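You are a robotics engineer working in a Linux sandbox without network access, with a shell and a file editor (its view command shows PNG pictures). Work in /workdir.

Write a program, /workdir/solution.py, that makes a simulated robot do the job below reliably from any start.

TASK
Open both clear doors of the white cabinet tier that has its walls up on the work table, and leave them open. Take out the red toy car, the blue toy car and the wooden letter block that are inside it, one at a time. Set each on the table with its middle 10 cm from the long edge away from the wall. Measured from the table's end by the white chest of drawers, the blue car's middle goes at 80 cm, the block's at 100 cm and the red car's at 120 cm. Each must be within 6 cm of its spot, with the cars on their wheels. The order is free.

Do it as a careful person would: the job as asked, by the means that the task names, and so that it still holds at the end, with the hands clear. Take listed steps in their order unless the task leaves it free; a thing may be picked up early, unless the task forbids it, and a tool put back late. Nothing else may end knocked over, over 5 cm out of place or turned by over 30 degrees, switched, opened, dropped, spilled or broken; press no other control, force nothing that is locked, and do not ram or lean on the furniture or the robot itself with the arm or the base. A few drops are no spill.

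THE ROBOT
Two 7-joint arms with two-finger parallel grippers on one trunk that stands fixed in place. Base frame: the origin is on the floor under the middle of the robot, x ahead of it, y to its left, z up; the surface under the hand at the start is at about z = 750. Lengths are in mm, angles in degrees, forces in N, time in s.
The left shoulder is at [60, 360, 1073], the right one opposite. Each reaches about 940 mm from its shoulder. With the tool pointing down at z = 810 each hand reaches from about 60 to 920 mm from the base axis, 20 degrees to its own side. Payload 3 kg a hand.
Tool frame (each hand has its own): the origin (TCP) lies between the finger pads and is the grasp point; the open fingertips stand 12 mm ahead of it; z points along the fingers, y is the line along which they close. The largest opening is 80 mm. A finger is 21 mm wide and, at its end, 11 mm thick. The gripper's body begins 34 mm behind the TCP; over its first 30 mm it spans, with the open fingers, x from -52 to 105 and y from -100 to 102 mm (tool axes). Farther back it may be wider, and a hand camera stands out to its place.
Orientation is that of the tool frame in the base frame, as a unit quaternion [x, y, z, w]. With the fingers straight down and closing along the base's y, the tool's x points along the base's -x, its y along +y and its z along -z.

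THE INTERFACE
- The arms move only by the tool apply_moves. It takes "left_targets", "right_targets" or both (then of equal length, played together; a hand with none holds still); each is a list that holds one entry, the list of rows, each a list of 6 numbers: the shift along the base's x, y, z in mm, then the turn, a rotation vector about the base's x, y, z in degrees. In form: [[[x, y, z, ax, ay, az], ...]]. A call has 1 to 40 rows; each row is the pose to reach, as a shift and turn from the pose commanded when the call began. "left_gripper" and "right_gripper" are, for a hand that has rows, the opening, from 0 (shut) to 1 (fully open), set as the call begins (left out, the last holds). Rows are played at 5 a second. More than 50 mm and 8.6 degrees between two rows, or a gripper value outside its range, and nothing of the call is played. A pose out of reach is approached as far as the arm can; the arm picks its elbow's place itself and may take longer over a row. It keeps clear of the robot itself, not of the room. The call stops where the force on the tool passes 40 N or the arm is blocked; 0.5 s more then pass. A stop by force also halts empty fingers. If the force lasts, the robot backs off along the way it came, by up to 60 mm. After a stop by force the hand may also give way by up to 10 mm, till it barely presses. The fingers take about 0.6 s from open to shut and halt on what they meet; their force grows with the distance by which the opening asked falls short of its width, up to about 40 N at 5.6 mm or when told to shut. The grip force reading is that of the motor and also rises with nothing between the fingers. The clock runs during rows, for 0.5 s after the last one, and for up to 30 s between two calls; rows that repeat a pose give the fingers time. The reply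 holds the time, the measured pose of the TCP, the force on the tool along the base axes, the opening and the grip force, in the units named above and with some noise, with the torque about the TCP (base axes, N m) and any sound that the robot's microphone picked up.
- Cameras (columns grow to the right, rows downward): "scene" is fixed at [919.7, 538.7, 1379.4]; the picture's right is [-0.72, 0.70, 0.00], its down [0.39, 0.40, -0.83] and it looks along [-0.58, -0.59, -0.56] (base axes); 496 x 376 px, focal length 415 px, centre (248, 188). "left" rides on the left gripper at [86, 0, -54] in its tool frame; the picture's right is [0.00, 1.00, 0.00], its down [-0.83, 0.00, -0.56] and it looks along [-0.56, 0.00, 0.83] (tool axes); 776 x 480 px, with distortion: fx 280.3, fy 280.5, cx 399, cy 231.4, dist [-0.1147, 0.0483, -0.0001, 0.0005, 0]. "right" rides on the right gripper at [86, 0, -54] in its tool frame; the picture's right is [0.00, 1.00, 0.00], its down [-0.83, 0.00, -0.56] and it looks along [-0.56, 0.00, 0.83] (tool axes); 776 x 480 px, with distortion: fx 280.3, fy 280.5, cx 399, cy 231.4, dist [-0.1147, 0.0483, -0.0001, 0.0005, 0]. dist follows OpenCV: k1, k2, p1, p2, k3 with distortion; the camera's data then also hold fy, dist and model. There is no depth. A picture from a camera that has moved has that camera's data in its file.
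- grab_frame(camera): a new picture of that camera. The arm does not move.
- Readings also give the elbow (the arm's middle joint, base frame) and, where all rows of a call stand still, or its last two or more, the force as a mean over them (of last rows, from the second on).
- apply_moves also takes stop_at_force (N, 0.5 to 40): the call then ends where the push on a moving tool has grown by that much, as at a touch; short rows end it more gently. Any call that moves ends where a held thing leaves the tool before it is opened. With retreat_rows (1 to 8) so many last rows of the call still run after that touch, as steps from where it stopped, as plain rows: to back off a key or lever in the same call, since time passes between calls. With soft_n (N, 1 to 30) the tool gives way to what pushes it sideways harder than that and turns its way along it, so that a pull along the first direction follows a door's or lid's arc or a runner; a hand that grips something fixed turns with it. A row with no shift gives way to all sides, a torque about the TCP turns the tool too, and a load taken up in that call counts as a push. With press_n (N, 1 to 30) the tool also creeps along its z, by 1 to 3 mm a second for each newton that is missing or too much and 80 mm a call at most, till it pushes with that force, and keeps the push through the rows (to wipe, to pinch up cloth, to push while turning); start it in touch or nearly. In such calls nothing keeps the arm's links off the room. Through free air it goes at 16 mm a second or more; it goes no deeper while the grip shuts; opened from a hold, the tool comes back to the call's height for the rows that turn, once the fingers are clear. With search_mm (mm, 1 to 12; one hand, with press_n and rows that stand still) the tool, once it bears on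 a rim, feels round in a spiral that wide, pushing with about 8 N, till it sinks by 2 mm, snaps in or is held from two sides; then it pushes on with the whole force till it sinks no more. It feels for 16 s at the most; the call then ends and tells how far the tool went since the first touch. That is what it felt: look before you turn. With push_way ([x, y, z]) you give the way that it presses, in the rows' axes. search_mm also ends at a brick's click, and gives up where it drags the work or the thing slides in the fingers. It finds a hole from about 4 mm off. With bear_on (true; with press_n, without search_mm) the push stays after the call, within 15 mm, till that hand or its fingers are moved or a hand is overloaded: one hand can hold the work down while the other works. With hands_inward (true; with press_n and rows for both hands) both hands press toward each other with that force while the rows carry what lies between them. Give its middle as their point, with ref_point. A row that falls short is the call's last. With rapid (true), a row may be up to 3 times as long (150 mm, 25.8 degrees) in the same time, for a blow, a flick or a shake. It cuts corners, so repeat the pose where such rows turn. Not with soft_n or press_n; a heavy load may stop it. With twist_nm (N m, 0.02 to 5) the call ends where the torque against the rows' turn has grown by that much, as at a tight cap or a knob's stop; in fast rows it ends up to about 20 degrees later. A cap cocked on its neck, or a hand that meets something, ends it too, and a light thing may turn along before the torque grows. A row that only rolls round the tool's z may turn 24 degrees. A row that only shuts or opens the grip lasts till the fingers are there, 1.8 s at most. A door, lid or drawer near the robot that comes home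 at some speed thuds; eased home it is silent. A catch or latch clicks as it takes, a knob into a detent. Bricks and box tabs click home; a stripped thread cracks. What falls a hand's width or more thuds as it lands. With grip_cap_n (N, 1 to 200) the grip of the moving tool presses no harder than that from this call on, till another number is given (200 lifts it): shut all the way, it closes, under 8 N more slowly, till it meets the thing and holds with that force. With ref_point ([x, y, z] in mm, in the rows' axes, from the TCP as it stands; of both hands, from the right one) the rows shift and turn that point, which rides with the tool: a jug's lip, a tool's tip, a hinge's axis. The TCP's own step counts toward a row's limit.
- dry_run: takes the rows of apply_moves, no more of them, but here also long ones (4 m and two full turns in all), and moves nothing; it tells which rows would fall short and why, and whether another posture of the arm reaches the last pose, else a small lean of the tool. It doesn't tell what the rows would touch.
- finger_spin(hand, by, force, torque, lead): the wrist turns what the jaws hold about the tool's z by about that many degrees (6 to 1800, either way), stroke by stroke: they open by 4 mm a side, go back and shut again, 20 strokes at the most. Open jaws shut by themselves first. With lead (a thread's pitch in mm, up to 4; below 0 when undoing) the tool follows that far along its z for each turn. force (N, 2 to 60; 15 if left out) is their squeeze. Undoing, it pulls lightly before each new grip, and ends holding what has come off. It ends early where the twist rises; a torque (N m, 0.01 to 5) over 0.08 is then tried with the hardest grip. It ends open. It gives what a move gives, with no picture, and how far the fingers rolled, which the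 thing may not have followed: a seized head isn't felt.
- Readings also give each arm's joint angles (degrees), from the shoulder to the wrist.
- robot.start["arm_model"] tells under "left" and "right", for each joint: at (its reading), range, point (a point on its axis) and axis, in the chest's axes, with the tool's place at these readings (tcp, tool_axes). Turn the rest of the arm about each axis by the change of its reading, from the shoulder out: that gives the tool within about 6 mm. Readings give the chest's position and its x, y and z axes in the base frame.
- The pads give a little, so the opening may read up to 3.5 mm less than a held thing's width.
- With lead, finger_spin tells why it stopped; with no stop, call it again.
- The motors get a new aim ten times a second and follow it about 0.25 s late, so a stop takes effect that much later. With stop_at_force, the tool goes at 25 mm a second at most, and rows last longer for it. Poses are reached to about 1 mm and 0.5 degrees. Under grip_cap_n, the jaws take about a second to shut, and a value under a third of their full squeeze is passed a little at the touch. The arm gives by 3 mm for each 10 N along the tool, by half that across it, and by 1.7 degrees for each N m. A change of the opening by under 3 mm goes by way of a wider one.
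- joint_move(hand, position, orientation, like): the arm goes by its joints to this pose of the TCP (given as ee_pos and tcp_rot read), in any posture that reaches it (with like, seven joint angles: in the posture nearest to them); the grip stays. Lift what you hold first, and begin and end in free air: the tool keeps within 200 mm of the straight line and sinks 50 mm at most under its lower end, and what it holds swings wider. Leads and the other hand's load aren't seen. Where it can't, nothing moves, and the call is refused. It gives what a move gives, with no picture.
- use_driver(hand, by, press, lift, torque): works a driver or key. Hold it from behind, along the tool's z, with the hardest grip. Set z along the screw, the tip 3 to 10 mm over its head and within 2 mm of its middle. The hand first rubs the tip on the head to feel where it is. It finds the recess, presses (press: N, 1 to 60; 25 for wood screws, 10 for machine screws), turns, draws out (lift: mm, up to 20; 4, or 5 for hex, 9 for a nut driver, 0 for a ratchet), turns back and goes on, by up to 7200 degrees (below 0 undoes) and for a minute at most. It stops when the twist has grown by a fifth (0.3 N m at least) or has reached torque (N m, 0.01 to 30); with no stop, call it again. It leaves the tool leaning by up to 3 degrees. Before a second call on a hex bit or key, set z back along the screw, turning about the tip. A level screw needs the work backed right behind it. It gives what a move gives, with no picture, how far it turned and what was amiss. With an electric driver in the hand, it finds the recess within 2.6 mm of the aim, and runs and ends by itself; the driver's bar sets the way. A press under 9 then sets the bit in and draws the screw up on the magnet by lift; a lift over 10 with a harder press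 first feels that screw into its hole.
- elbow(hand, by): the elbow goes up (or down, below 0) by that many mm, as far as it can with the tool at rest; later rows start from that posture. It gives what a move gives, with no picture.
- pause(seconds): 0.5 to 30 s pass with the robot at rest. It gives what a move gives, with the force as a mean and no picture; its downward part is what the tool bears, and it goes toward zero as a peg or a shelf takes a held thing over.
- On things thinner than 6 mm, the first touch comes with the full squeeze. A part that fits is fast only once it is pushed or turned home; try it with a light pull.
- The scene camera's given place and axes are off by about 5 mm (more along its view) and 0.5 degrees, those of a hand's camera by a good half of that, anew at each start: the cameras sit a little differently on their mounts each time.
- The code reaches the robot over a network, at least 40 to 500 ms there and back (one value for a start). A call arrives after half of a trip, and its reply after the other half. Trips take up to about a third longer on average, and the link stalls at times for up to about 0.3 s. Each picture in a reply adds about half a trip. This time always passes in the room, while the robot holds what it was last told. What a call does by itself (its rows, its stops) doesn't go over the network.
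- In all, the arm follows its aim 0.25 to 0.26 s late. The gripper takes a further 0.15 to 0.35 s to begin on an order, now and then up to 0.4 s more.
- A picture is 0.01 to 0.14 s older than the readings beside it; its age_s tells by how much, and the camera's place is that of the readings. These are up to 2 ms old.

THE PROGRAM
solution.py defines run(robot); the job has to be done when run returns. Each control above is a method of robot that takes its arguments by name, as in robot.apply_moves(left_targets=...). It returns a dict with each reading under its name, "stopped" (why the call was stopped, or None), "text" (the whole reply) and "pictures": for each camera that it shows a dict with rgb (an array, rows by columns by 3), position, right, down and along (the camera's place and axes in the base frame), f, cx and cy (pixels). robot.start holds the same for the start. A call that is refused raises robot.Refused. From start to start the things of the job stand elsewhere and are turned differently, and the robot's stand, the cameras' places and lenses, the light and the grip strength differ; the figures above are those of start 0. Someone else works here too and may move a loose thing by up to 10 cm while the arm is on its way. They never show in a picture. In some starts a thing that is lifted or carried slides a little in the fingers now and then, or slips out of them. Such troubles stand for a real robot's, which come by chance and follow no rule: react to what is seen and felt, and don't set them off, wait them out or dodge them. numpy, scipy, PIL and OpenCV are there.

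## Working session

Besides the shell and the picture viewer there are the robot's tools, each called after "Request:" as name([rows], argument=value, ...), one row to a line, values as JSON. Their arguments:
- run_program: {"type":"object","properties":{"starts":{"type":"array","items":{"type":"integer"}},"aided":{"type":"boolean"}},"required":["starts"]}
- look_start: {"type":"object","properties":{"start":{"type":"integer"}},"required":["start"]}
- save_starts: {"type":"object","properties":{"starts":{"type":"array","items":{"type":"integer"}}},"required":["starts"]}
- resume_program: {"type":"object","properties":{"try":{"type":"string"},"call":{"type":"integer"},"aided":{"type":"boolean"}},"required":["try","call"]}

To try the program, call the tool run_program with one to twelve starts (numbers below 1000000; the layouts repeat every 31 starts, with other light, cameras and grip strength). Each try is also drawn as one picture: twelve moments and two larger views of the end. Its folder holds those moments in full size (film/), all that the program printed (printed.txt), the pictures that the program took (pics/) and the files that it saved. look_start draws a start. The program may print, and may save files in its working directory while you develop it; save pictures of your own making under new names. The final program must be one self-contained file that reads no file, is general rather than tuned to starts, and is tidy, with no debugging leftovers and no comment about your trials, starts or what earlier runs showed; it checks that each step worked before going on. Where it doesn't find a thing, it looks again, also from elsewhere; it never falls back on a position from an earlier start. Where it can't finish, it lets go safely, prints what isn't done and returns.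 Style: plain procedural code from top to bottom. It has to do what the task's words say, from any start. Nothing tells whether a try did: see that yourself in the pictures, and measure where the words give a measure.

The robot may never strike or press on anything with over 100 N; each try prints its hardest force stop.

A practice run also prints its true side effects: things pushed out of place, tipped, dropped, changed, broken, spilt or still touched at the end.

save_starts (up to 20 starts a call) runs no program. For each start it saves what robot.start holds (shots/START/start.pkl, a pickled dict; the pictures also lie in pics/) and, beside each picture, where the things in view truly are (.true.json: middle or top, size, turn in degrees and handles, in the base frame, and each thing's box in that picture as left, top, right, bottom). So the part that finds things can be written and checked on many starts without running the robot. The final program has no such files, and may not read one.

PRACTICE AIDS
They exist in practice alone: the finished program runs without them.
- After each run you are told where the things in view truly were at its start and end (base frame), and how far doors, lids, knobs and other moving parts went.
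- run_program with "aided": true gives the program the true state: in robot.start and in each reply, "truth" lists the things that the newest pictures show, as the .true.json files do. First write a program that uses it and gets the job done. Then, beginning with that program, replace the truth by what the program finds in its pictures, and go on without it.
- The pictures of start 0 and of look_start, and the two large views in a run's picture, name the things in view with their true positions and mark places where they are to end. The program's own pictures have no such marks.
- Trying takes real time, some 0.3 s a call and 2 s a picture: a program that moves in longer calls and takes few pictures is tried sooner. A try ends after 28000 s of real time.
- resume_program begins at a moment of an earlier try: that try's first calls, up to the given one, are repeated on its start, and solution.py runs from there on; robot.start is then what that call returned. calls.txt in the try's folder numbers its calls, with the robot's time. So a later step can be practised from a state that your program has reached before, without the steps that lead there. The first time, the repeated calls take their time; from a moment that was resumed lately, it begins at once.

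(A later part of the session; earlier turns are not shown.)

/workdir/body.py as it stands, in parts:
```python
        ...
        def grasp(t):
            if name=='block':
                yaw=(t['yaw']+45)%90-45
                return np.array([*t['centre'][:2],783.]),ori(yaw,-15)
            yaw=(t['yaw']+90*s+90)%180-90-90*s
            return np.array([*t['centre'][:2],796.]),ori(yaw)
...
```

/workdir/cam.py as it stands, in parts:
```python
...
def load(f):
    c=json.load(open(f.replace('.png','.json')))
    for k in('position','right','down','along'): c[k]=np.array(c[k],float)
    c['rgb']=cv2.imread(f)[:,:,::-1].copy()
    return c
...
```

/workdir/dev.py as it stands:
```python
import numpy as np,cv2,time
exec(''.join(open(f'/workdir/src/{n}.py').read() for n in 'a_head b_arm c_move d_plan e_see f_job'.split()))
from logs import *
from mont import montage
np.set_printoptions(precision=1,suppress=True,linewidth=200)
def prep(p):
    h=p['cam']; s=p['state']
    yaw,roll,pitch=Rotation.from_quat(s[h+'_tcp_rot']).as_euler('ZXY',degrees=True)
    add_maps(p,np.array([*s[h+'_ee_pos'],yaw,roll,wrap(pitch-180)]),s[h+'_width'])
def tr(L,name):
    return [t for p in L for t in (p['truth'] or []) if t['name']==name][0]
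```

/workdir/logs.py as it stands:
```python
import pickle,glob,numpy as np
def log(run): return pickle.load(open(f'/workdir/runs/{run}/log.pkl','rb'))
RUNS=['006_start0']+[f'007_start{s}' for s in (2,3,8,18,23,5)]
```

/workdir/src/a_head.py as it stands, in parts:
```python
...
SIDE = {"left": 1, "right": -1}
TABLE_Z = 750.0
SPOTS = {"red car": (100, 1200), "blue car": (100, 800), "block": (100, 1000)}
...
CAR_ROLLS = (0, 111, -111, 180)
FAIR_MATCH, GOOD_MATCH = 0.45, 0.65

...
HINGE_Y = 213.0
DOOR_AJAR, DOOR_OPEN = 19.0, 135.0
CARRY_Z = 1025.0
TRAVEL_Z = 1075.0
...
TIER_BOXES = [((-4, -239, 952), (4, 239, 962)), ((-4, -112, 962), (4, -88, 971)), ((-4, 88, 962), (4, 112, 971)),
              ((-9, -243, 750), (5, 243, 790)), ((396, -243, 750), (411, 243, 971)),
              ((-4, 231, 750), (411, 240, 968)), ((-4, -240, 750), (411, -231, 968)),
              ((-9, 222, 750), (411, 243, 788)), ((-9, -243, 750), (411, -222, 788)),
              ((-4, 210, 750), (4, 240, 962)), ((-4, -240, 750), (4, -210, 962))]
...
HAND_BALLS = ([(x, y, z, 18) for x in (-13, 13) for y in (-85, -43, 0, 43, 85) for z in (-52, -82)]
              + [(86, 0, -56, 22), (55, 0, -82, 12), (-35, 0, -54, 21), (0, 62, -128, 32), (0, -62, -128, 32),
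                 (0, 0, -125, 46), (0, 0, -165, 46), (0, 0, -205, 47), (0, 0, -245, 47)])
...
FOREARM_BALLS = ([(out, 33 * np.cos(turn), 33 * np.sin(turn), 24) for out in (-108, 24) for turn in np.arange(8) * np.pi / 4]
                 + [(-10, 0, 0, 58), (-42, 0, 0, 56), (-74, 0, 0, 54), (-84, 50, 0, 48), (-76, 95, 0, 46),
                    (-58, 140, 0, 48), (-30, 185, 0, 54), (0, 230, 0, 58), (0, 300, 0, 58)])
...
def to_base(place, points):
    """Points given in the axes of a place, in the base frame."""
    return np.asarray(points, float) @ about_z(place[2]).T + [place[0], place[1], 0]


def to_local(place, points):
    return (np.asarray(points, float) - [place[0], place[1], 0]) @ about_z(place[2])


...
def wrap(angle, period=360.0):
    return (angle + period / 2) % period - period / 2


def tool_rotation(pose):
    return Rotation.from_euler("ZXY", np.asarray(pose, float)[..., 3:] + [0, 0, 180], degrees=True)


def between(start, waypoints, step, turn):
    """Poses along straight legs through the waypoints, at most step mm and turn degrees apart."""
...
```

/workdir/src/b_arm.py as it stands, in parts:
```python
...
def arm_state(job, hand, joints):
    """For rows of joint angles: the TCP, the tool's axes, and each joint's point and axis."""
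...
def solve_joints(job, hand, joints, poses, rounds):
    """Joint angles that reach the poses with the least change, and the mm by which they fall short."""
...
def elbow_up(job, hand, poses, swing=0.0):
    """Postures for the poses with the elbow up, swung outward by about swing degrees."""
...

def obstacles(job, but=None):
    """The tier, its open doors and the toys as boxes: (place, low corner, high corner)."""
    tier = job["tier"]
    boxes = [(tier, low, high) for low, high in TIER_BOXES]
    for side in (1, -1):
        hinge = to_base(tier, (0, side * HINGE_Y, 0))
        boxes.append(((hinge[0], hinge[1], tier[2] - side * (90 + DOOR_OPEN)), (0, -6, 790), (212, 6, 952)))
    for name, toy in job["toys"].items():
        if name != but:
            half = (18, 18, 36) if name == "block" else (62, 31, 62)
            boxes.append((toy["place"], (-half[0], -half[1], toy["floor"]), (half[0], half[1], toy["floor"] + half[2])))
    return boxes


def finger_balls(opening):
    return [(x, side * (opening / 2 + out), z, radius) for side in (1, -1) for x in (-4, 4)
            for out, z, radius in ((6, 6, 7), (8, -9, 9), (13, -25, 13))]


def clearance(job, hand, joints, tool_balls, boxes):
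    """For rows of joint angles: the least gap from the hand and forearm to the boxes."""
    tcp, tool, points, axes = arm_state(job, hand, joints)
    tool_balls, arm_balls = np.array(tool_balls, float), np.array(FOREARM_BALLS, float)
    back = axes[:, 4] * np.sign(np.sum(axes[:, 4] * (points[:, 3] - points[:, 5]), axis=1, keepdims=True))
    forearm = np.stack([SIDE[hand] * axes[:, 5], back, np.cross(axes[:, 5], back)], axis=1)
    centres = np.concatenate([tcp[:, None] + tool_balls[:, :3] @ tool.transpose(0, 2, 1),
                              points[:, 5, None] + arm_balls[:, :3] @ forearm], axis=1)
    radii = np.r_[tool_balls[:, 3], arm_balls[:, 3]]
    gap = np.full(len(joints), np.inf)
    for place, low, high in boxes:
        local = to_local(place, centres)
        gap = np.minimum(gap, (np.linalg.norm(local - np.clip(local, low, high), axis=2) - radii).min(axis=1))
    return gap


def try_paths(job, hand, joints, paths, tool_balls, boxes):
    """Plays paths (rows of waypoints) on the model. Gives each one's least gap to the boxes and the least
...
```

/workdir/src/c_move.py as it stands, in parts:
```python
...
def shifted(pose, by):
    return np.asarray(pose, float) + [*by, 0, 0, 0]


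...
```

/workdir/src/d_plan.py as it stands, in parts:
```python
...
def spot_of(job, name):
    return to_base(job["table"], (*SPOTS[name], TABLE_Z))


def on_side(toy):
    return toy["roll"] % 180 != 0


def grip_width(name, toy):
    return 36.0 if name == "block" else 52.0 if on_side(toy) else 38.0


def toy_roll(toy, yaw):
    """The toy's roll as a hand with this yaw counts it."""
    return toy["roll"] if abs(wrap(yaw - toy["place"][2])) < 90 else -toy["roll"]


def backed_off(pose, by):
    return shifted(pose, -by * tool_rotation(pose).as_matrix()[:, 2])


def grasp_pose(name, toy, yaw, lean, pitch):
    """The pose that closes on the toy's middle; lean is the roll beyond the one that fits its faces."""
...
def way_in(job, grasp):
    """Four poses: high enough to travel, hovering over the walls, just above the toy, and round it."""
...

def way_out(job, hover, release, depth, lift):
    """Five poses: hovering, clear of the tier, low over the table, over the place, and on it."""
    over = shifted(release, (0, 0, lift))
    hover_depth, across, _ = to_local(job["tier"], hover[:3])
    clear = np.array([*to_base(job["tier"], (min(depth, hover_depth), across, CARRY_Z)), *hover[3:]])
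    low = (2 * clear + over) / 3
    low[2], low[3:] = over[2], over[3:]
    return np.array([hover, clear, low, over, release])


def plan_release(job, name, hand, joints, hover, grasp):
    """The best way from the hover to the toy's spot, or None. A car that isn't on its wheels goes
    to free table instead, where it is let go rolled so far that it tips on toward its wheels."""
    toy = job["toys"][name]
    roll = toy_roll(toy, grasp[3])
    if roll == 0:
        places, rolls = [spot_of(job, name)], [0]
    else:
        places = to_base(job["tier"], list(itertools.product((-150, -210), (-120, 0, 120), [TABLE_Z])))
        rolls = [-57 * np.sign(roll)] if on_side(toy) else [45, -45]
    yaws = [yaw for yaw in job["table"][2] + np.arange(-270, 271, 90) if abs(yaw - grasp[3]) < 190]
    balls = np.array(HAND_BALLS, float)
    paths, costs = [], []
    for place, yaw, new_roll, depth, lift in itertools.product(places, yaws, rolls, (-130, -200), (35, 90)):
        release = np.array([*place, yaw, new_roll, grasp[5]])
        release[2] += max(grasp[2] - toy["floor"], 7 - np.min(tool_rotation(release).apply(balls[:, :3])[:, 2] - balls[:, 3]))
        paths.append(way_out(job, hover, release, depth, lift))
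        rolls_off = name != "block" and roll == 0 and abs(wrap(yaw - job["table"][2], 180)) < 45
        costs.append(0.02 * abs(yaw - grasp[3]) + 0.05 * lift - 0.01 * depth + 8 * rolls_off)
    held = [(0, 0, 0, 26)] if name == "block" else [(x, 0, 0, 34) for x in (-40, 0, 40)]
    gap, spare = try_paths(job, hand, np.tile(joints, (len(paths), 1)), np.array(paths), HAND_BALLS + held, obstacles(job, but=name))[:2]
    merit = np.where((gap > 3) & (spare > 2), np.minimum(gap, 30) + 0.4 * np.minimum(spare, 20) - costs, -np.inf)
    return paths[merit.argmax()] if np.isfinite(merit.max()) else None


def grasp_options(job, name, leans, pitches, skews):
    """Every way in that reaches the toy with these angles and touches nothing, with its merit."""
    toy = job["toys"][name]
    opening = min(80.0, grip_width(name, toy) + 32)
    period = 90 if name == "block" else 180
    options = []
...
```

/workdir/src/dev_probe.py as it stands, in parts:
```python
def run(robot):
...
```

```bash
cd /workdir && python - <<'E'
p='src/a_head.py'; s=open(p).read()
s=s.replace("FAIR_MATCH, GOOD_MATCH = 0.45, 0.65","FAIR_MATCH, GOOD_MATCH = 0.5, 0.65")
open(p,'w').write(s)
p='src/d_plan.py'; s=open(p).read()
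a=s.index("def way_out")
s=s[:a]+'''def way_out(job, hover, release, depth, lift):
    """Seven poses: hovering, clear of the tier, low over the table, over the place, on it, off it, and high again."""
    over, off = shifted(release, (0, 0, lift)), backed_off(release, 65)
    hover_depth, across, _ = to_local(job["tier"], hover[:3])
    clear = np.array([*to_base(job["tier"], (min(depth, hover_depth), across, CARRY_Z)), *hover[3:]])
    low = (2 * clear + over) / 3
    low[2], low[3:] = over[2], over[3:]
    return np.array([hover, clear, low, over, release, off, shifted(off, (0, 0, TRAVEL_Z - off[2]))])


def plan_release(job, name, plan, to_spot):
    """The best way out for a way in, and its merit. It leads to the toy's spot or to free table;
    a car that isn't on its wheels is let go there rolled so far that it tips on toward them."""
    toy, hand, (_, hover, _, grasp) = job["toys"][name], plan["hand"], plan["in"]
    roll = toy_roll(toy, grasp[3])
    rolls = [0] if roll == 0 else [-57 * np.sign(roll)] if on_side(toy) else [45, -45]
    free_table = to_base(job["tier"], list(itertools.product((-140, -190), (-100, 0, 100), [TABLE_Z])))
    places = [spot_of(job, name)] if to_spot else free_table
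    yaws = [yaw for yaw in job["table"][2] + np.arange(-270, 271, 45 if to_spot else 90) if abs(yaw - grasp[3]) < 190]
    balls = np.array(HAND_BALLS, float)
    paths, costs = [], []
    for place, yaw, new_roll, depth, lift in itertools.product(places, yaws, rolls, (-130, -200), (35, 90)):
        release = np.array([*place, yaw, new_roll, grasp[5]])
        release[2] += max(grasp[2] - toy["floor"], 7 - np.min(tool_rotation(release).apply(balls[:, :3])[:, 2] - balls[:, 3]))
        paths.append(way_out(job, hover, release, depth, lift))
        askew = abs(wrap(yaw - job["table"][2] - 90, 90 if name == "block" else 180))
        costs.append(0.02 * abs(yaw - grasp[3]) + 0.05 * (lift - 35) - 0.01 * (depth + 130) + 3 * (askew > 1))
    held = [(0, 0, 0, 26)] if name == "block" else [(x, 0, 0, 34) for x in (-40, 0, 40)]
    joints = solve_joints(job, hand, plan["joints"][None], hover[None], 5)[0]
    gap, spare = try_paths(job, hand, np.tile(joints, (len(paths), 1)), np.array(paths), HAND_BALLS + held, obstacles(job, but=name))
    merits = np.where((gap > 3) & (spare > 2), safety(gap, spare) - costs, -np.inf)
    return paths[merits.argmax()], merits.max()


def safety(gap, spare):
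    """Nothing for a path with room to spare, and less the tighter it is."""
    return -0.06 * np.maximum(24 - gap, 0) ** 2 - 0.08 * np.maximum(16 - spare, 0) ** 2


def grasp_options(job, name, leans, pitches, skews):
    """Every way in that reaches the toy with these angles and touches nothing, with its merit."""
    toy = job["toys"][name]
    opening = min(80.0, grip_width(name, toy) + 32)
    period = 90 if name == "block" else 180
    options = []
    for hand, side in SIDE.items():
        yaws = [yaw for yaw in wrap(toy["place"][2], period) + np.arange(-360, 361, period) if -230 < side * yaw < 125]
        choices = np.array(list(itertools.product(yaws, skews, leans, pitches, (0, 50, -50))), float)
        paths = np.array([way_in(job, grasp_pose(name, toy, yaw + skew, lean, pitch)) for yaw, skew, lean, pitch, _ in choices])
        joints = elbow_up(job, hand, paths[:, 0], choices[:, 4])
        gap, spare = try_paths(job, hand, joints, paths, HAND_BALLS + finger_balls(opening), obstacles(job, but=name))
        merits = safety(gap, spare) - np.abs(choices) @ [0.005, 0.4, 0.4, 0.1, 0.02]
        options += [{"hand": hand, "joints": joints[i], "in": paths[i], "opening": opening, "gap": gap[i], "merit": merits[i]}
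                    for i in np.flatnonzero((gap > 2) & (spare > 2))]
    return options


def plan_fetch(job, name):
    """The hand, posture, way in and way out that keep clearest with the least lean, or None."""
    most = 40 if name == "block" else 30
    options = []
    for leans, pitches, skews in (((-10, 0, 10), range(-most, most + 1, 10), (0,)),
                                  ((-30, -20, 20, 30), range(-most, most + 1, 10), (0,)),
                                  (range(-39, 40, 13), range(-45, 46, 15), (-18, 18))):
        options += grasp_options(job, name, leans, pitches, skews)
        if any(option["gap"] > 10 for option in options):
            break
    options.sort(key=lambda option: -option["merit"])
    for to_spot in (True, False) if job["toys"][name]["roll"] == 0 else (False,):
        best, best_merit = None, -np.inf
        for plan in options[:30]:
            if plan["merit"] > best_merit:
                plan["out"], merit = plan_release(job, name, plan, to_spot)
                if plan["merit"] + merit > best_merit:
                    best, best_merit = plan, plan["merit"] + merit
        if best is not None:
            return best
    return None


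'''
open(p,'w').write(s)
E
cat > cover3.py <<'E'
from dev import *
import sys,pickle
from multiprocessing import Pool
st=pickle.load(open('shots/0/start.pkl','rb'))
def mk(X,Y,tx,ty):
    toy=lambda u,v,yaw:{'place':np.array([X+u,Y+v,yaw],float),'roll':0,'floor':763.}
    return {'readings':st,'arms':st['arm_model'],'tier':np.array([X,Y,0.]),'table':np.array([180.+tx,-1000+ty,0]),'toys':{'red car':toy(181,110,-90),'blue car':toy(181,-110,-90),'block':toy(151,0,-90)}}
L=[(559,0,0,0),(615,0,50,0),(584,-35,0,0),(561,-50,0,-50),(584,-94,0,-50),(584,19,0,0),(634,16,50,0),(608,0,0,0),(584,-26,0,-50),(584,-49,0,0)]
def overlap(job,n):
    t=job['toys'][n]; h=(18,18) if n=='block' else (62,31)
    pts=to_base(t['place'],[(a*h[0],b*h[1],z) for a in np.linspace(-1,1,7) for b in(-1,0,1) for z in((780,) if n=='block' else (780,800))])
    for pl,lo,hi in obstacles(job,n):
        l=to_local(pl,pts)
        if (np.linalg.norm(l-np.clip(l,lo,hi),axis=1)<2).any(): return True
    return False
def show(job,n,b):
    if not b: return None
    J=solve_joints(job,b['hand'],b['joints'][None],b['in'][1][None],5)[0]
    si=try_paths(job,b['hand'],b['joints'][None],b['in'][None],HAND_BALLS,[])[1]
    g,s=try_paths(job,b['hand'],J,b['out'][None],HAND_BALLS,obstacles(job,n))
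    return '%s %s J3=%.0f gap %.0f spare %.0f | out %s gap %.0f spare %.0f'%(b['hand'],b['in'][3][3:].round(),b['joints'][2],b['gap'],si[0],b['out'][4].round(),g[0],s[0])
def case(mode,i,seed=0):
    rng=np.random.default_rng(i+1000*seed)
    l=L[rng.integers(len(L))] if mode!='nom' else L[i//3%10]; n=['red car','blue car','block'][i%3]
    job=mk(*l); X,Y=l[:2]
    for m in list(SPOTS)[:i%3]: job['toys'][m].update(place=np.array([*spot_of(job,m)[:2],90]),floor=750.)
    t=job['toys'][n]; p0=t['place'].copy()
    while mode!='nom':
        if mode=='move':
            a=rng.uniform(0,6.28);r=rng.uniform(50,100); t['place']=p0+[r*np.cos(a),r*np.sin(a),rng.uniform(-15,15)]
        elif mode=='drop':
            t['place']=np.array([X+rng.uniform(20,300),Y+rng.uniform(-200,200),rng.uniform(-180,180)]); t['roll']=0 if n=='block' else rng.choice([0,0,180,111,-111])
        else:
            t['place']=np.array([rng.uniform(job['table'][0]+30,X-25),rng.uniform(-380,380),rng.uniform(-180,180)]); t['floor']=750.; t['roll']=0 if n=='block' else rng.choice([0,0,180,111,-111])
        if not overlap(job,n): break
    return l,job,n
def one(a):
    l,job,n=case(*a); t=job['toys'][n]
    t0=time.time(); b=plan_fetch(job,n); T=time.time()-t0
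    return b is not None,T,b and b['gap'],'%d %s %s %s r%d %s'%(a[1],l,n,(t['place']-[l[0],l[1],0]).round(),t['roll'],show(job,n,b))
if __name__=='__main__':
    mode=sys.argv[1]; seed=int(sys.argv[3]) if len(sys.argv)>3 else 0
    R=Pool().map(one,[(mode,i,seed) for i in range(int(sys.argv[2]))],1)
    for ok,T,g,s in R:
        if not ok or mode=='nom' or len(sys.argv)>4: print(s)
    print(np.mean([r[0] for r in R]),'time',np.mean([r[1] for r in R]),np.max([r[1] for r in R]),'gap<6',np.mean([r[2]<6 for r in R if r[0]]))
E
nproc; OMP_NUM_THREADS=1 python cover3.py nom 30
```

```text
2
0 (559, 0, 0, 0) red car [181. 110. -90.] r0 right [-90.   0.  30.] J3=-36 gap 29 spare 19 | out [280. 200. 791.  90.   0.  30.] gap 44 spare 13
1 (559, 0, 0, 0) blue car [ 181. -110.  -90.] r0 left [90.  0. 30.] J3=-36 gap 29 spare 19 | out [ 280. -200.  791.  -90.    0.   30.] gap 44 spare 13
2 (559, 0, 0, 0) block [151.   0. -90.] r0 left [  0. -10.  10.] J3=-42 gap 47 spare 22 | out [280.   0. 776.   0.   0.  10.] gap 37 spare 16
3 (615, 0, 50, 0) red car [181. 110. -90.] r0 left [90.  0. 10.] J3=1 gap 22 spare 13 | out [330. 200. 784. -45.   0.  10.] gap 58 spare 6
4 (615, 0, 50, 0) blue car [ 181. -110.  -90.] r0 right [-90.   0.  10.] J3=1 gap 22 spare 13 | out [ 330. -200.  784.   45.    0.   10.] gap 58 spare 6
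5 (615, 0, 50, 0) block [151.   0. -90.] r0 left [-90. -10. -30.] J3=4 gap 34 spare 16 | out [ 330.    0.  780. -180.    0.  -30.] gap 34 spare 16
6 (584, -35, 0, 0) red car [181. 110. -90.] r0 right [-90.   0.  30.] J3=6 gap 29 spare 16 | out [280. 200. 791.  90.   0.  30.] gap 50 spare 16
7 (584, -35, 0, 0) blue car [ 181. -110.  -90.] r0 right [-90.   0.  20.] J3=3 gap 10 spare 24 | out [ 280. -200.  788.   45.    0.   20.] gap 54 spare 8
8 (584, -35, 0, 0) block [151.   0. -90.] r0 right [ 0. 10. 10.] J3=-42 gap 47 spare 15 | out [280.   0. 776.   0.   0.  10.] gap 37 spare 15
9 (561, -50, 0, -50) red car [181. 110. -90.] r0 right [ 90.   0. -10.] J3=-42 gap 18 spare 18 | out [280. 150. 784. 135.   0. -10.] gap 45 spare 17
10 (561, -50, 0, -50) blue car [ 181. -110.  -90.] r0 right [90. 10. 20.] J3=-1 gap 37 spare 20 | out [ 280. -250.  789.   45.    0.   20.] gap 34 spare 4
11 (561, -50, 0, -50) block [151.   0. -90.] r0 right [ 0.  0. 10.] J3=-45 gap 30 spare 20 | out [280. -50. 771.   0.   0.  10.] gap 36 spare 13
12 (584, -94, 0, -50) red car [181. 110. -90.] r0 right [ 90.   0. -10.] J3=1 gap 18 spare 20 | out [280. 150. 784. 180.   0. -10.] gap 56 spare 20
13 (584, -94, 0, -50) blue car [ 181. -110.  -90.] r0 right [90. 10. 20.] J3=-48 gap 29 spare 16 | out [ 280. -250.  789.   45.    0.   20.] gap 37 spare -1
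14 (584, -94, 0, -50) block [151.   0. -90.] r0 right [ 0.  0. 10.] J3=-45 gap 29 spare 17 | out [280. -50. 771.   0.   0.  10.] gap 36 spare 13
15 (584, 19, 0, 0) red car [181. 110. -90.] r0 left [90.  0. 20.] J3=3 gap 10 spare 23 | out [280. 200. 788. -45.   0.  20.] gap 54 spare 8
16 (584, 19, 0, 0) blue car [ 181. -110.  -90.] r0 left [90.  0. 30.] J3=6 gap 29 spare 12 | out [ 280. -200.  791.  -90.    0.   30.] gap 50 spare 15
17 (584, 19, 0, 0) block [151.   0. -90.] r0 left [-90. -10. -20.] J3=2 gap 39 spare 27 | out [ 280.    0.  778. -180.    0.  -20.] gap 36 spare 19
18 (634, 16, 50, 0) red car [181. 110. -90.] r0 left [90.  0. 10.] J3=1 gap 23 spare 15 | out [330. 200. 784. -45.   0.  10.] gap 59 spare 6
19 (634, 16, 50, 0) blue car [ 181. -110.  -90.] r0 right [-90.   0.  10.] J3=1 gap 18 spare 12 | out [ 330. -200.  784.   45.    0.   10.] gap 59 spare 6
20 (634, 16, 50, 0) block [151.   0. -90.] r0 left [90. 10. 40.] J3=6 gap 16 spare 14 | out [330.   0. 781.   0.   0.  40.] gap 36 spare 18
21 (608, 0, 0, 0) red car [181. 110. -90.] r0 left [90.  0. 20.] J3=-42 gap 10 spare 29 | out [280. 200. 788. -45.   0.  20.] gap 55 spare 9
22 (608, 0, 0, 0) blue car [ 181. -110.  -90.] r0 right [-90.   0.  20.] J3=-42 gap 10 spare 29 | out [ 280. -200.  788.   45.    0.   20.] gap 55 spare 9
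23 (608, 0, 0, 0) block [151.   0. -90.] r0 left [-90. -10. -30.] J3=4 gap 34 spare 21 | out [ 280.    0.  780. -180.    0.  -30.] gap 36 spare 21
24 (584, -26, 0, -50) red car [181. 110. -90.] r0 right [-90.   0.  30.] J3=6 gap 29 spare 15 | out [280. 150. 791.  90.   0.  30.] gap 50 spare 15
25 (584, -26, 0, -50) blue car [ 181. -110.  -90.] r0 right [-90.   0.  20.] J3=3 gap 10 spare 23 | out [ 280. -250.  788.    0.    0.   20.] gap 47 spare 3
26 (584, -26, 0, -50) block [151.   0. -90.] r0 right [ 0. 10. 10.] J3=-42 gap 46 spare 13 | out [280. -50. 776.   0.   0.  10.] gap 37 spare 13
27 (584, -49, 0, 0) red car [181. 110. -90.] r0 right [-90.   0.  30.] J3=5 gap 29 spare 17 | out [280. 200. 791.  90.   0.  30.] gap 51 spare 18
28 (584, -49, 0, 0) blue car [ 181. -110.  -90.] r0 right [90. 10. 10.] J3=-47 gap 24 spare 14 | out [ 280. -200.  786.   45.    0.   10.] gap 71 spare 2
29 (584, -49, 0, 0) block [151.   0. -90.] r0 right [ 0. 10. 10.] J3=-42 gap 48 spare 19 | out [280.   0. 776.   0.   0.  10.] gap 37 spare 16
1.0 time 9.732645257314045 17.912307739257812 gap<6 0.0
```

```bash
cd /workdir && python - <<'E'
p='src/b_arm.py'; s=open(p).read()
a=s.index("def obstacles"); b=s.index("def finger_balls")
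s=s[:a]+'''def obstacles(job, but=None):
    """The tier, its open doors and the toys, each as its place and its boxes."""
    tier = job["tier"]
    things = [(tier, TIER_BOXES)]
    for side in (1, -1):
        hinge = to_base(tier, (0, side * HINGE_Y, 0))
        things.append(((hinge[0], hinge[1], tier[2] - side * (90 + DOOR_OPEN)), [((0, -6, 790), (212, 6, 952))]))
    for name, toy in job["toys"].items():
        if name != but:
            length, width, height = (18, 18, 36) if name == "block" else (62, 31, 62)
            things.append((toy["place"], [((-length, -width, toy["floor"]), (length, width, toy["floor"] + height))]))
    return things


'''+s[b:]
a=s.index("def clearance")
s=s[:a]+'''def clearance(job, hand, joints, tool_balls, things):
    """For rows of joint angles: the least gap from the hand and forearm to the things."""
    tcp, tool, points, axes = arm_state(job, hand, joints)
    tool_balls, arm_balls = np.array(tool_balls, float), np.array(FOREARM_BALLS, float)
    back = axes[:, 4] * np.sign(np.sum(axes[:, 4] * (points[:, 3] - points[:, 5]), axis=1, keepdims=True))
    forearm = np.stack([SIDE[hand] * axes[:, 5], back, np.cross(axes[:, 5], back)], axis=1)
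    centres = np.concatenate([tcp[:, None] + tool_balls[:, :3] @ tool.transpose(0, 2, 1),
                              points[:, 5, None] + arm_balls[:, :3] @ forearm], axis=1)
    nearest = np.full(centres.shape[:2], np.inf, np.float32)
    for place, boxes in things:
        local = np.ascontiguousarray(np.moveaxis(to_local(place, centres), 2, 0), np.float32)
        for low, high in np.array(boxes, np.float32)[..., None, None]:
            nearest = np.minimum(nearest, np.sum((local - np.minimum(np.maximum(local, low), high)) ** 2, axis=0))
    return np.min(np.sqrt(nearest) - np.r_[tool_balls[:, 3], arm_balls[:, 3]], axis=1)


def try_paths(job, hand, joints, paths, tool_balls, things):
    """Plays paths (rows of waypoints) on the model. Gives each one's least gap to the things and the least
    angle left to a joint's limit, a stretched elbow or a straight wrist, which is negative if out of reach."""
    limits = np.array(job["arms"][hand]["range"], float)
    limits[3, 0], limits[5, 0] = 34, 12
    gap, spare = np.full(len(paths), np.inf), np.full(len(paths), np.inf)
    legs, live = paths.transpose(1, 0, 2), np.arange(len(paths))
    for poses in [legs[0]] + between(legs[0], legs[1:], 30, 25):
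        joints, short = solve_joints(job, hand, joints, poses[live], 3)
        left = np.minimum(joints - limits[:, 0], limits[:, 1] - joints).min(axis=1)
        spare[live] = np.minimum(spare[live], np.where(short > 2, -1, left))
        gap[live] = np.minimum(gap[live], clearance(job, hand, joints, tool_balls, things))
        going = (gap[live] > 0) & (spare[live] > 0)
        live, joints = live[going], joints[going]
        if len(live) == 0:
            break
    return gap, spare


'''
open(p,'w').write(s)
p='cover3.py'; s=open(p).read()
s=s.replace('''    for pl,lo,hi in obstacles(job,n):
        l=to_local(pl,pts)
''','''    for pl,(lo,hi) in ((pl,b) for pl,bs in obstacles(job,n) for b in bs):
        l=to_local(pl,pts)
''')
open(p,'w').write(s)
E
cat > prof.py <<'E'
from cover3 import *
import cProfile,pstats
l,job,n=case('nom',10)
cProfile.run('b=plan_fetch(job,n)','/tmp/p'); pstats.Stats('/tmp/p').sort_stats('cumtime').print_stats(14)
E
OMP_NUM_THREADS=1 python prof.py | cut -c1-150 | tail -22
```

```text
         1453851 function calls in 7.098 seconds

   Ordered by: cumulative time
   List reduced from 155 to 14 due to restriction <14>

   ncalls  tottime  percall  cumtime  percall filename:lineno(function)
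        1    0.000    0.000    7.098    7.098 {built-in method builtins.exec}
        1    0.000    0.000    7.098    7.098 <string>:1(<module>)
        1    0.001    0.001    7.098    7.098 <string>:375(plan_fetch)
       30    0.052    0.002    6.639    0.221 <string>:328(plan_release)
       32    0.086    0.003    6.406    0.200 <string>:168(try_paths)
      811    0.765    0.001    4.404    0.005 <string>:110(solve_joints)
     3294    1.664    0.001    2.403    0.001 <string>:95(arm_state)
      779    0.557    0.001    2.138    0.003 <string>:152(clearance)
     5479    0.197    0.000    0.476    0.000 <string>:63(to_local)
        1    0.002    0.002    0.458    0.458 <string>:357(grasp_options)
     7187    0.262    0.000    0.331    0.000 <string>:54(about_z)
```

```bash
cd /workdir && python - <<'E'
p='src/d_plan.py'; s=open(p).read()
a=s.index("def plan_release"); b=s.index("def safety")
s=s[:a]+'''def plan_release(job, name, plan):
    """The best way out for a way in, and its merit. It leads to the toy's spot, or else to free table, where
    the other hand can take over. A car that isn't on its wheels is let go rolled so far that it tips toward them."""
    toy, hand, (_, hover, _, grasp) = job["toys"][name], plan["hand"], plan["in"]
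    roll = toy_roll(toy, grasp[3])
    rolls = [0] if roll == 0 else [-57 * np.sign(roll)] if on_side(toy) else [45, -45]
    places = [(spot_of(job, name), 45, 0)] if roll == 0 else []
    if roll != 0 or toy["floor"] > TABLE_Z:
        places += [(to_base(job["tier"], (-170, across, TABLE_Z)), 90, 10) for across in (-100, 0, 100)]
    balls = np.array(HAND_BALLS, float)
    paths, costs = [], []
    for (place, yaw_step, cost), new_roll, (depth, lift) in itertools.product(places, rolls, ((-130, 35), (-190, 90))):
        yaws = job["table"][2] + np.arange(-270, 271, yaw_step)
        for yaw in yaws[np.abs(yaws - grasp[3]) < 190]:
            release = np.array([*place, yaw, new_roll, grasp[5]])
            lowest = np.min(tool_rotation(release).apply(balls[:, :3])[:, 2] - balls[:, 3])
            release[2] += max(grasp[2] - toy["floor"], 7 - lowest)
            paths.append(way_out(job, hover, release, depth, lift))
            askew = abs(wrap(yaw - job["table"][2] - 90, 90 if name == "block" else 180)) > 1
            costs.append(cost + 0.02 * abs(yaw - grasp[3]) + 0.04 * (lift - 35) + 3 * askew)
    held = [(0, 0, 0, 26)] if name == "block" else [(x, 0, 0, 34) for x in (-40, 0, 40)]
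    joints = solve_joints(job, hand, plan["joints"][None], hover[None], 5)[0]
    gap, spare = try_paths(job, hand, np.tile(joints, (len(paths), 1)), np.array(paths), HAND_BALLS + held, obstacles(job, but=name))
    merits = safety(gap, spare) - costs
    return paths[merits.argmax()], merits.max()


'''+s[b:]
a=s.index("def safety"); b=s.index("def grasp_options")
safety='''def safety(gap, spare):
    """Nothing for a path with room to spare, less the tighter it is, and minus infinity if it won't do."""
    tightness = 0.06 * np.maximum(24 - gap, 0) ** 2 + 0.12 * np.maximum(16 - spare, 0) ** 2
    return np.where((gap > 2) & (spare > 2), -tightness, -np.inf)


'''
s=s[:a]+s[b:]
s=s.replace("def plan_release",safety+"def plan_release")
s=s.replace("np.flatnonzero((gap > 2) & (spare > 2))]","np.flatnonzero(np.isfinite(merits))]")
a=s.index("    options.sort(")
s=s[:a]+'''    best, best_merit = None, -np.inf
    for rank, plan in enumerate(sorted(options, key=lambda option: -option["merit"])):
        if plan["merit"] < best_merit or rank >= (15 if best else 60):
            break
        plan["out"], merit = plan_release(job, name, plan)
        if plan["merit"] + merit > best_merit:
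            best, best_merit = plan, plan["merit"] + merit
    return best


'''
open(p,'w').write(s)
E
OMP_NUM_THREADS=1 python cover3.py nom 30
```

```text
0 (559, 0, 0, 0) red car [181. 110. -90.] r0 left [-90.   0.  10.] J3=-49 gap 18 spare 38 | out [ 389. -100.  784.  -90.    0.   10.] gap 31 spare 22
1 (559, 0, 0, 0) blue car [ 181. -110.  -90.] r0 right [90.  0. 10.] J3=-49 gap 18 spare 38 | out [389.   0. 784.  90.   0.  10.] gap 31 spare 20
2 (559, 0, 0, 0) block [151.   0. -90.] r0 left [  0. -10.  10.] J3=-42 gap 47 spare 22 | out [280.   0. 776.   0.   0.  10.] gap 37 spare 16
3 (615, 0, 50, 0) red car [181. 110. -90.] r0 left [-90.   0.   0.] J3=0 gap 13 spare 24 | out [ 445. -100.  783.  -90.    0.    0.] gap 30 spare 14
4 (615, 0, 50, 0) blue car [ 181. -110.  -90.] r0 right [90.  0.  0.] J3=-46 gap 13 spare 23 | out [445.   0. 783.  90.   0.   0.] gap 30 spare 16
5 (615, 0, 50, 0) block [151.   0. -90.] r0 left [-90. -10. -30.] J3=4 gap 34 spare 16 | out [ 330.    0.  780. -180.    0.  -30.] gap 34 spare 16
6 (584, -35, 0, 0) red car [181. 110. -90.] r0 left [-90.   0.   0.] J3=0 gap 13 spare 33 | out [ 414. -135.  783.  -90.    0.    0.] gap 30 spare 14
7 (584, -35, 0, 0) blue car [ 181. -110.  -90.] r0 right [90.  0. 10.] J3=-49 gap 17 spare 36 | out [414. -35. 784.  90.   0.  10.] gap 31 spare 18
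8 (584, -35, 0, 0) block [151.   0. -90.] r0 right [ 0. 10. 10.] J3=-42 gap 47 spare 15 | out [280.   0. 776.   0.   0.  10.] gap 37 spare 15
9 (561, -50, 0, -50) red car [181. 110. -90.] r0 right [ 90.   0. -10.] J3=-42 gap 18 spare 18 | out [280. 150. 784. 135.   0. -10.] gap 45 spare 17
10 (561, -50, 0, -50) blue car [ 181. -110.  -90.] r0 right [90.  0. 10.] J3=-50 gap 22 spare 41 | out [391. -50. 784.  90.   0.  10.] gap 31 spare 16
11 (561, -50, 0, -50) block [151.   0. -90.] r0 right [ 0.  0. 10.] J3=-45 gap 30 spare 20 | out [280. -50. 771.   0.   0.  10.] gap 36 spare 13
12 (584, -94, 0, -50) red car [181. 110. -90.] r0 right [ 90.   0. -10.] J3=1 gap 18 spare 20 | out [280. 150. 784. 180.   0. -10.] gap 56 spare 20
13 (584, -94, 0, -50) blue car [ 181. -110.  -90.] r0 right [90.  0. 10.] J3=-50 gap 22 spare 40 | out [414.   6. 784.  90.   0.  10.] gap 31 spare 17
14 (584, -94, 0, -50) block [151.   0. -90.] r0 right [ 0.  0. 10.] J3=-45 gap 29 spare 17 | out [280. -50. 771.   0.   0.  10.] gap 36 spare 13
15 (584, 19, 0, 0) red car [181. 110. -90.] r0 left [-90.   0.  10.] J3=-49 gap 16 spare 35 | out [414. -81. 784. -90.   0.  10.] gap 31 spare 22
16 (584, 19, 0, 0) blue car [ 181. -110.  -90.] r0 right [90.  0.  0.] J3=-47 gap 13 spare 34 | out [414.  19. 783.  90.   0.   0.] gap 30 spare 15
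17 (584, 19, 0, 0) block [151.   0. -90.] r0 left [-90. -10. -20.] J3=2 gap 39 spare 27 | out [ 280.    0.  778. -180.    0.  -20.] gap 36 spare 19
18 (634, 16, 50, 0) red car [181. 110. -90.] r0 left [90.  0. 10.] J3=1 gap 23 spare 15 | out [464. -84. 784. -90.   0.  10.] gap 38 spare 12
19 (634, 16, 50, 0) blue car [ 181. -110.  -90.] r0 right [-90.   0.  20.] J3=-40 gap 10 spare 19 | out [ 330. -200.  788.    0.    0.   20.] gap 47 spare 15
20 (634, 16, 50, 0) block [151.   0. -90.] r0 left [90. 10. 40.] J3=6 gap 16 spare 14 | out [330.   0. 781. -90.   0.  40.] gap 30 spare 18
21 (608, 0, 0, 0) red car [181. 110. -90.] r0 left [-90.   0.   0.] J3=-46 gap 13 spare 26 | out [ 438. -100.  783.  -90.    0.    0.] gap 30 spare 18
22 (608, 0, 0, 0) blue car [ 181. -110.  -90.] r0 right [90.  0.  0.] J3=-46 gap 13 spare 26 | out [438. 100. 783.  90.   0.   0.] gap 30 spare 18
23 (608, 0, 0, 0) block [151.   0. -90.] r0 left [-90. -10. -30.] J3=4 gap 34 spare 21 | out [ 280.    0.  780. -180.    0.  -30.] gap 36 spare 21
24 (584, -26, 0, -50) red car [181. 110. -90.] r0 left [-90.   0.   0.] J3=-47 gap 13 spare 33 | out [ 414. -126.  783.  -90.    0.    0.] gap 30 spare 18
25 (584, -26, 0, -50) blue car [ 181. -110.  -90.] r0 right [90.  0. 10.] J3=-49 gap 16 spare 36 | out [414. -26. 784.  90.   0.  10.] gap 31 spare 19
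26 (584, -26, 0, -50) block [151.   0. -90.] r0 left [-90. -10. -20.] J3=3 gap 39 spare 17 | out [ 280.  -50.  778. -180.    0.  -20.] gap 36 spare 17
27 (584, -49, 0, 0) red car [181. 110. -90.] r0 left [-90.   0.   0.] J3=0 gap 13 spare 30 | out [ 414. -149.  783.  -90.    0.    0.] gap 30 spare 14
28 (584, -49, 0, 0) blue car [ 181. -110.  -90.] r0 right [90.  0. 10.] J3=-49 gap 18 spare 37 | out [414. -49. 784.  90.   0.  10.] gap 31 spare 17
29 (584, -49, 0, 0) block [151.   0. -90.] r0 right [ 0. 10. 10.] J3=-42 gap 48 spare 19 | out [280.   0. 776.   0.   0.  10.] gap 37 spare 16
1.0 time 3.2335032780965167 5.744551181793213 gap<6 0.0
```

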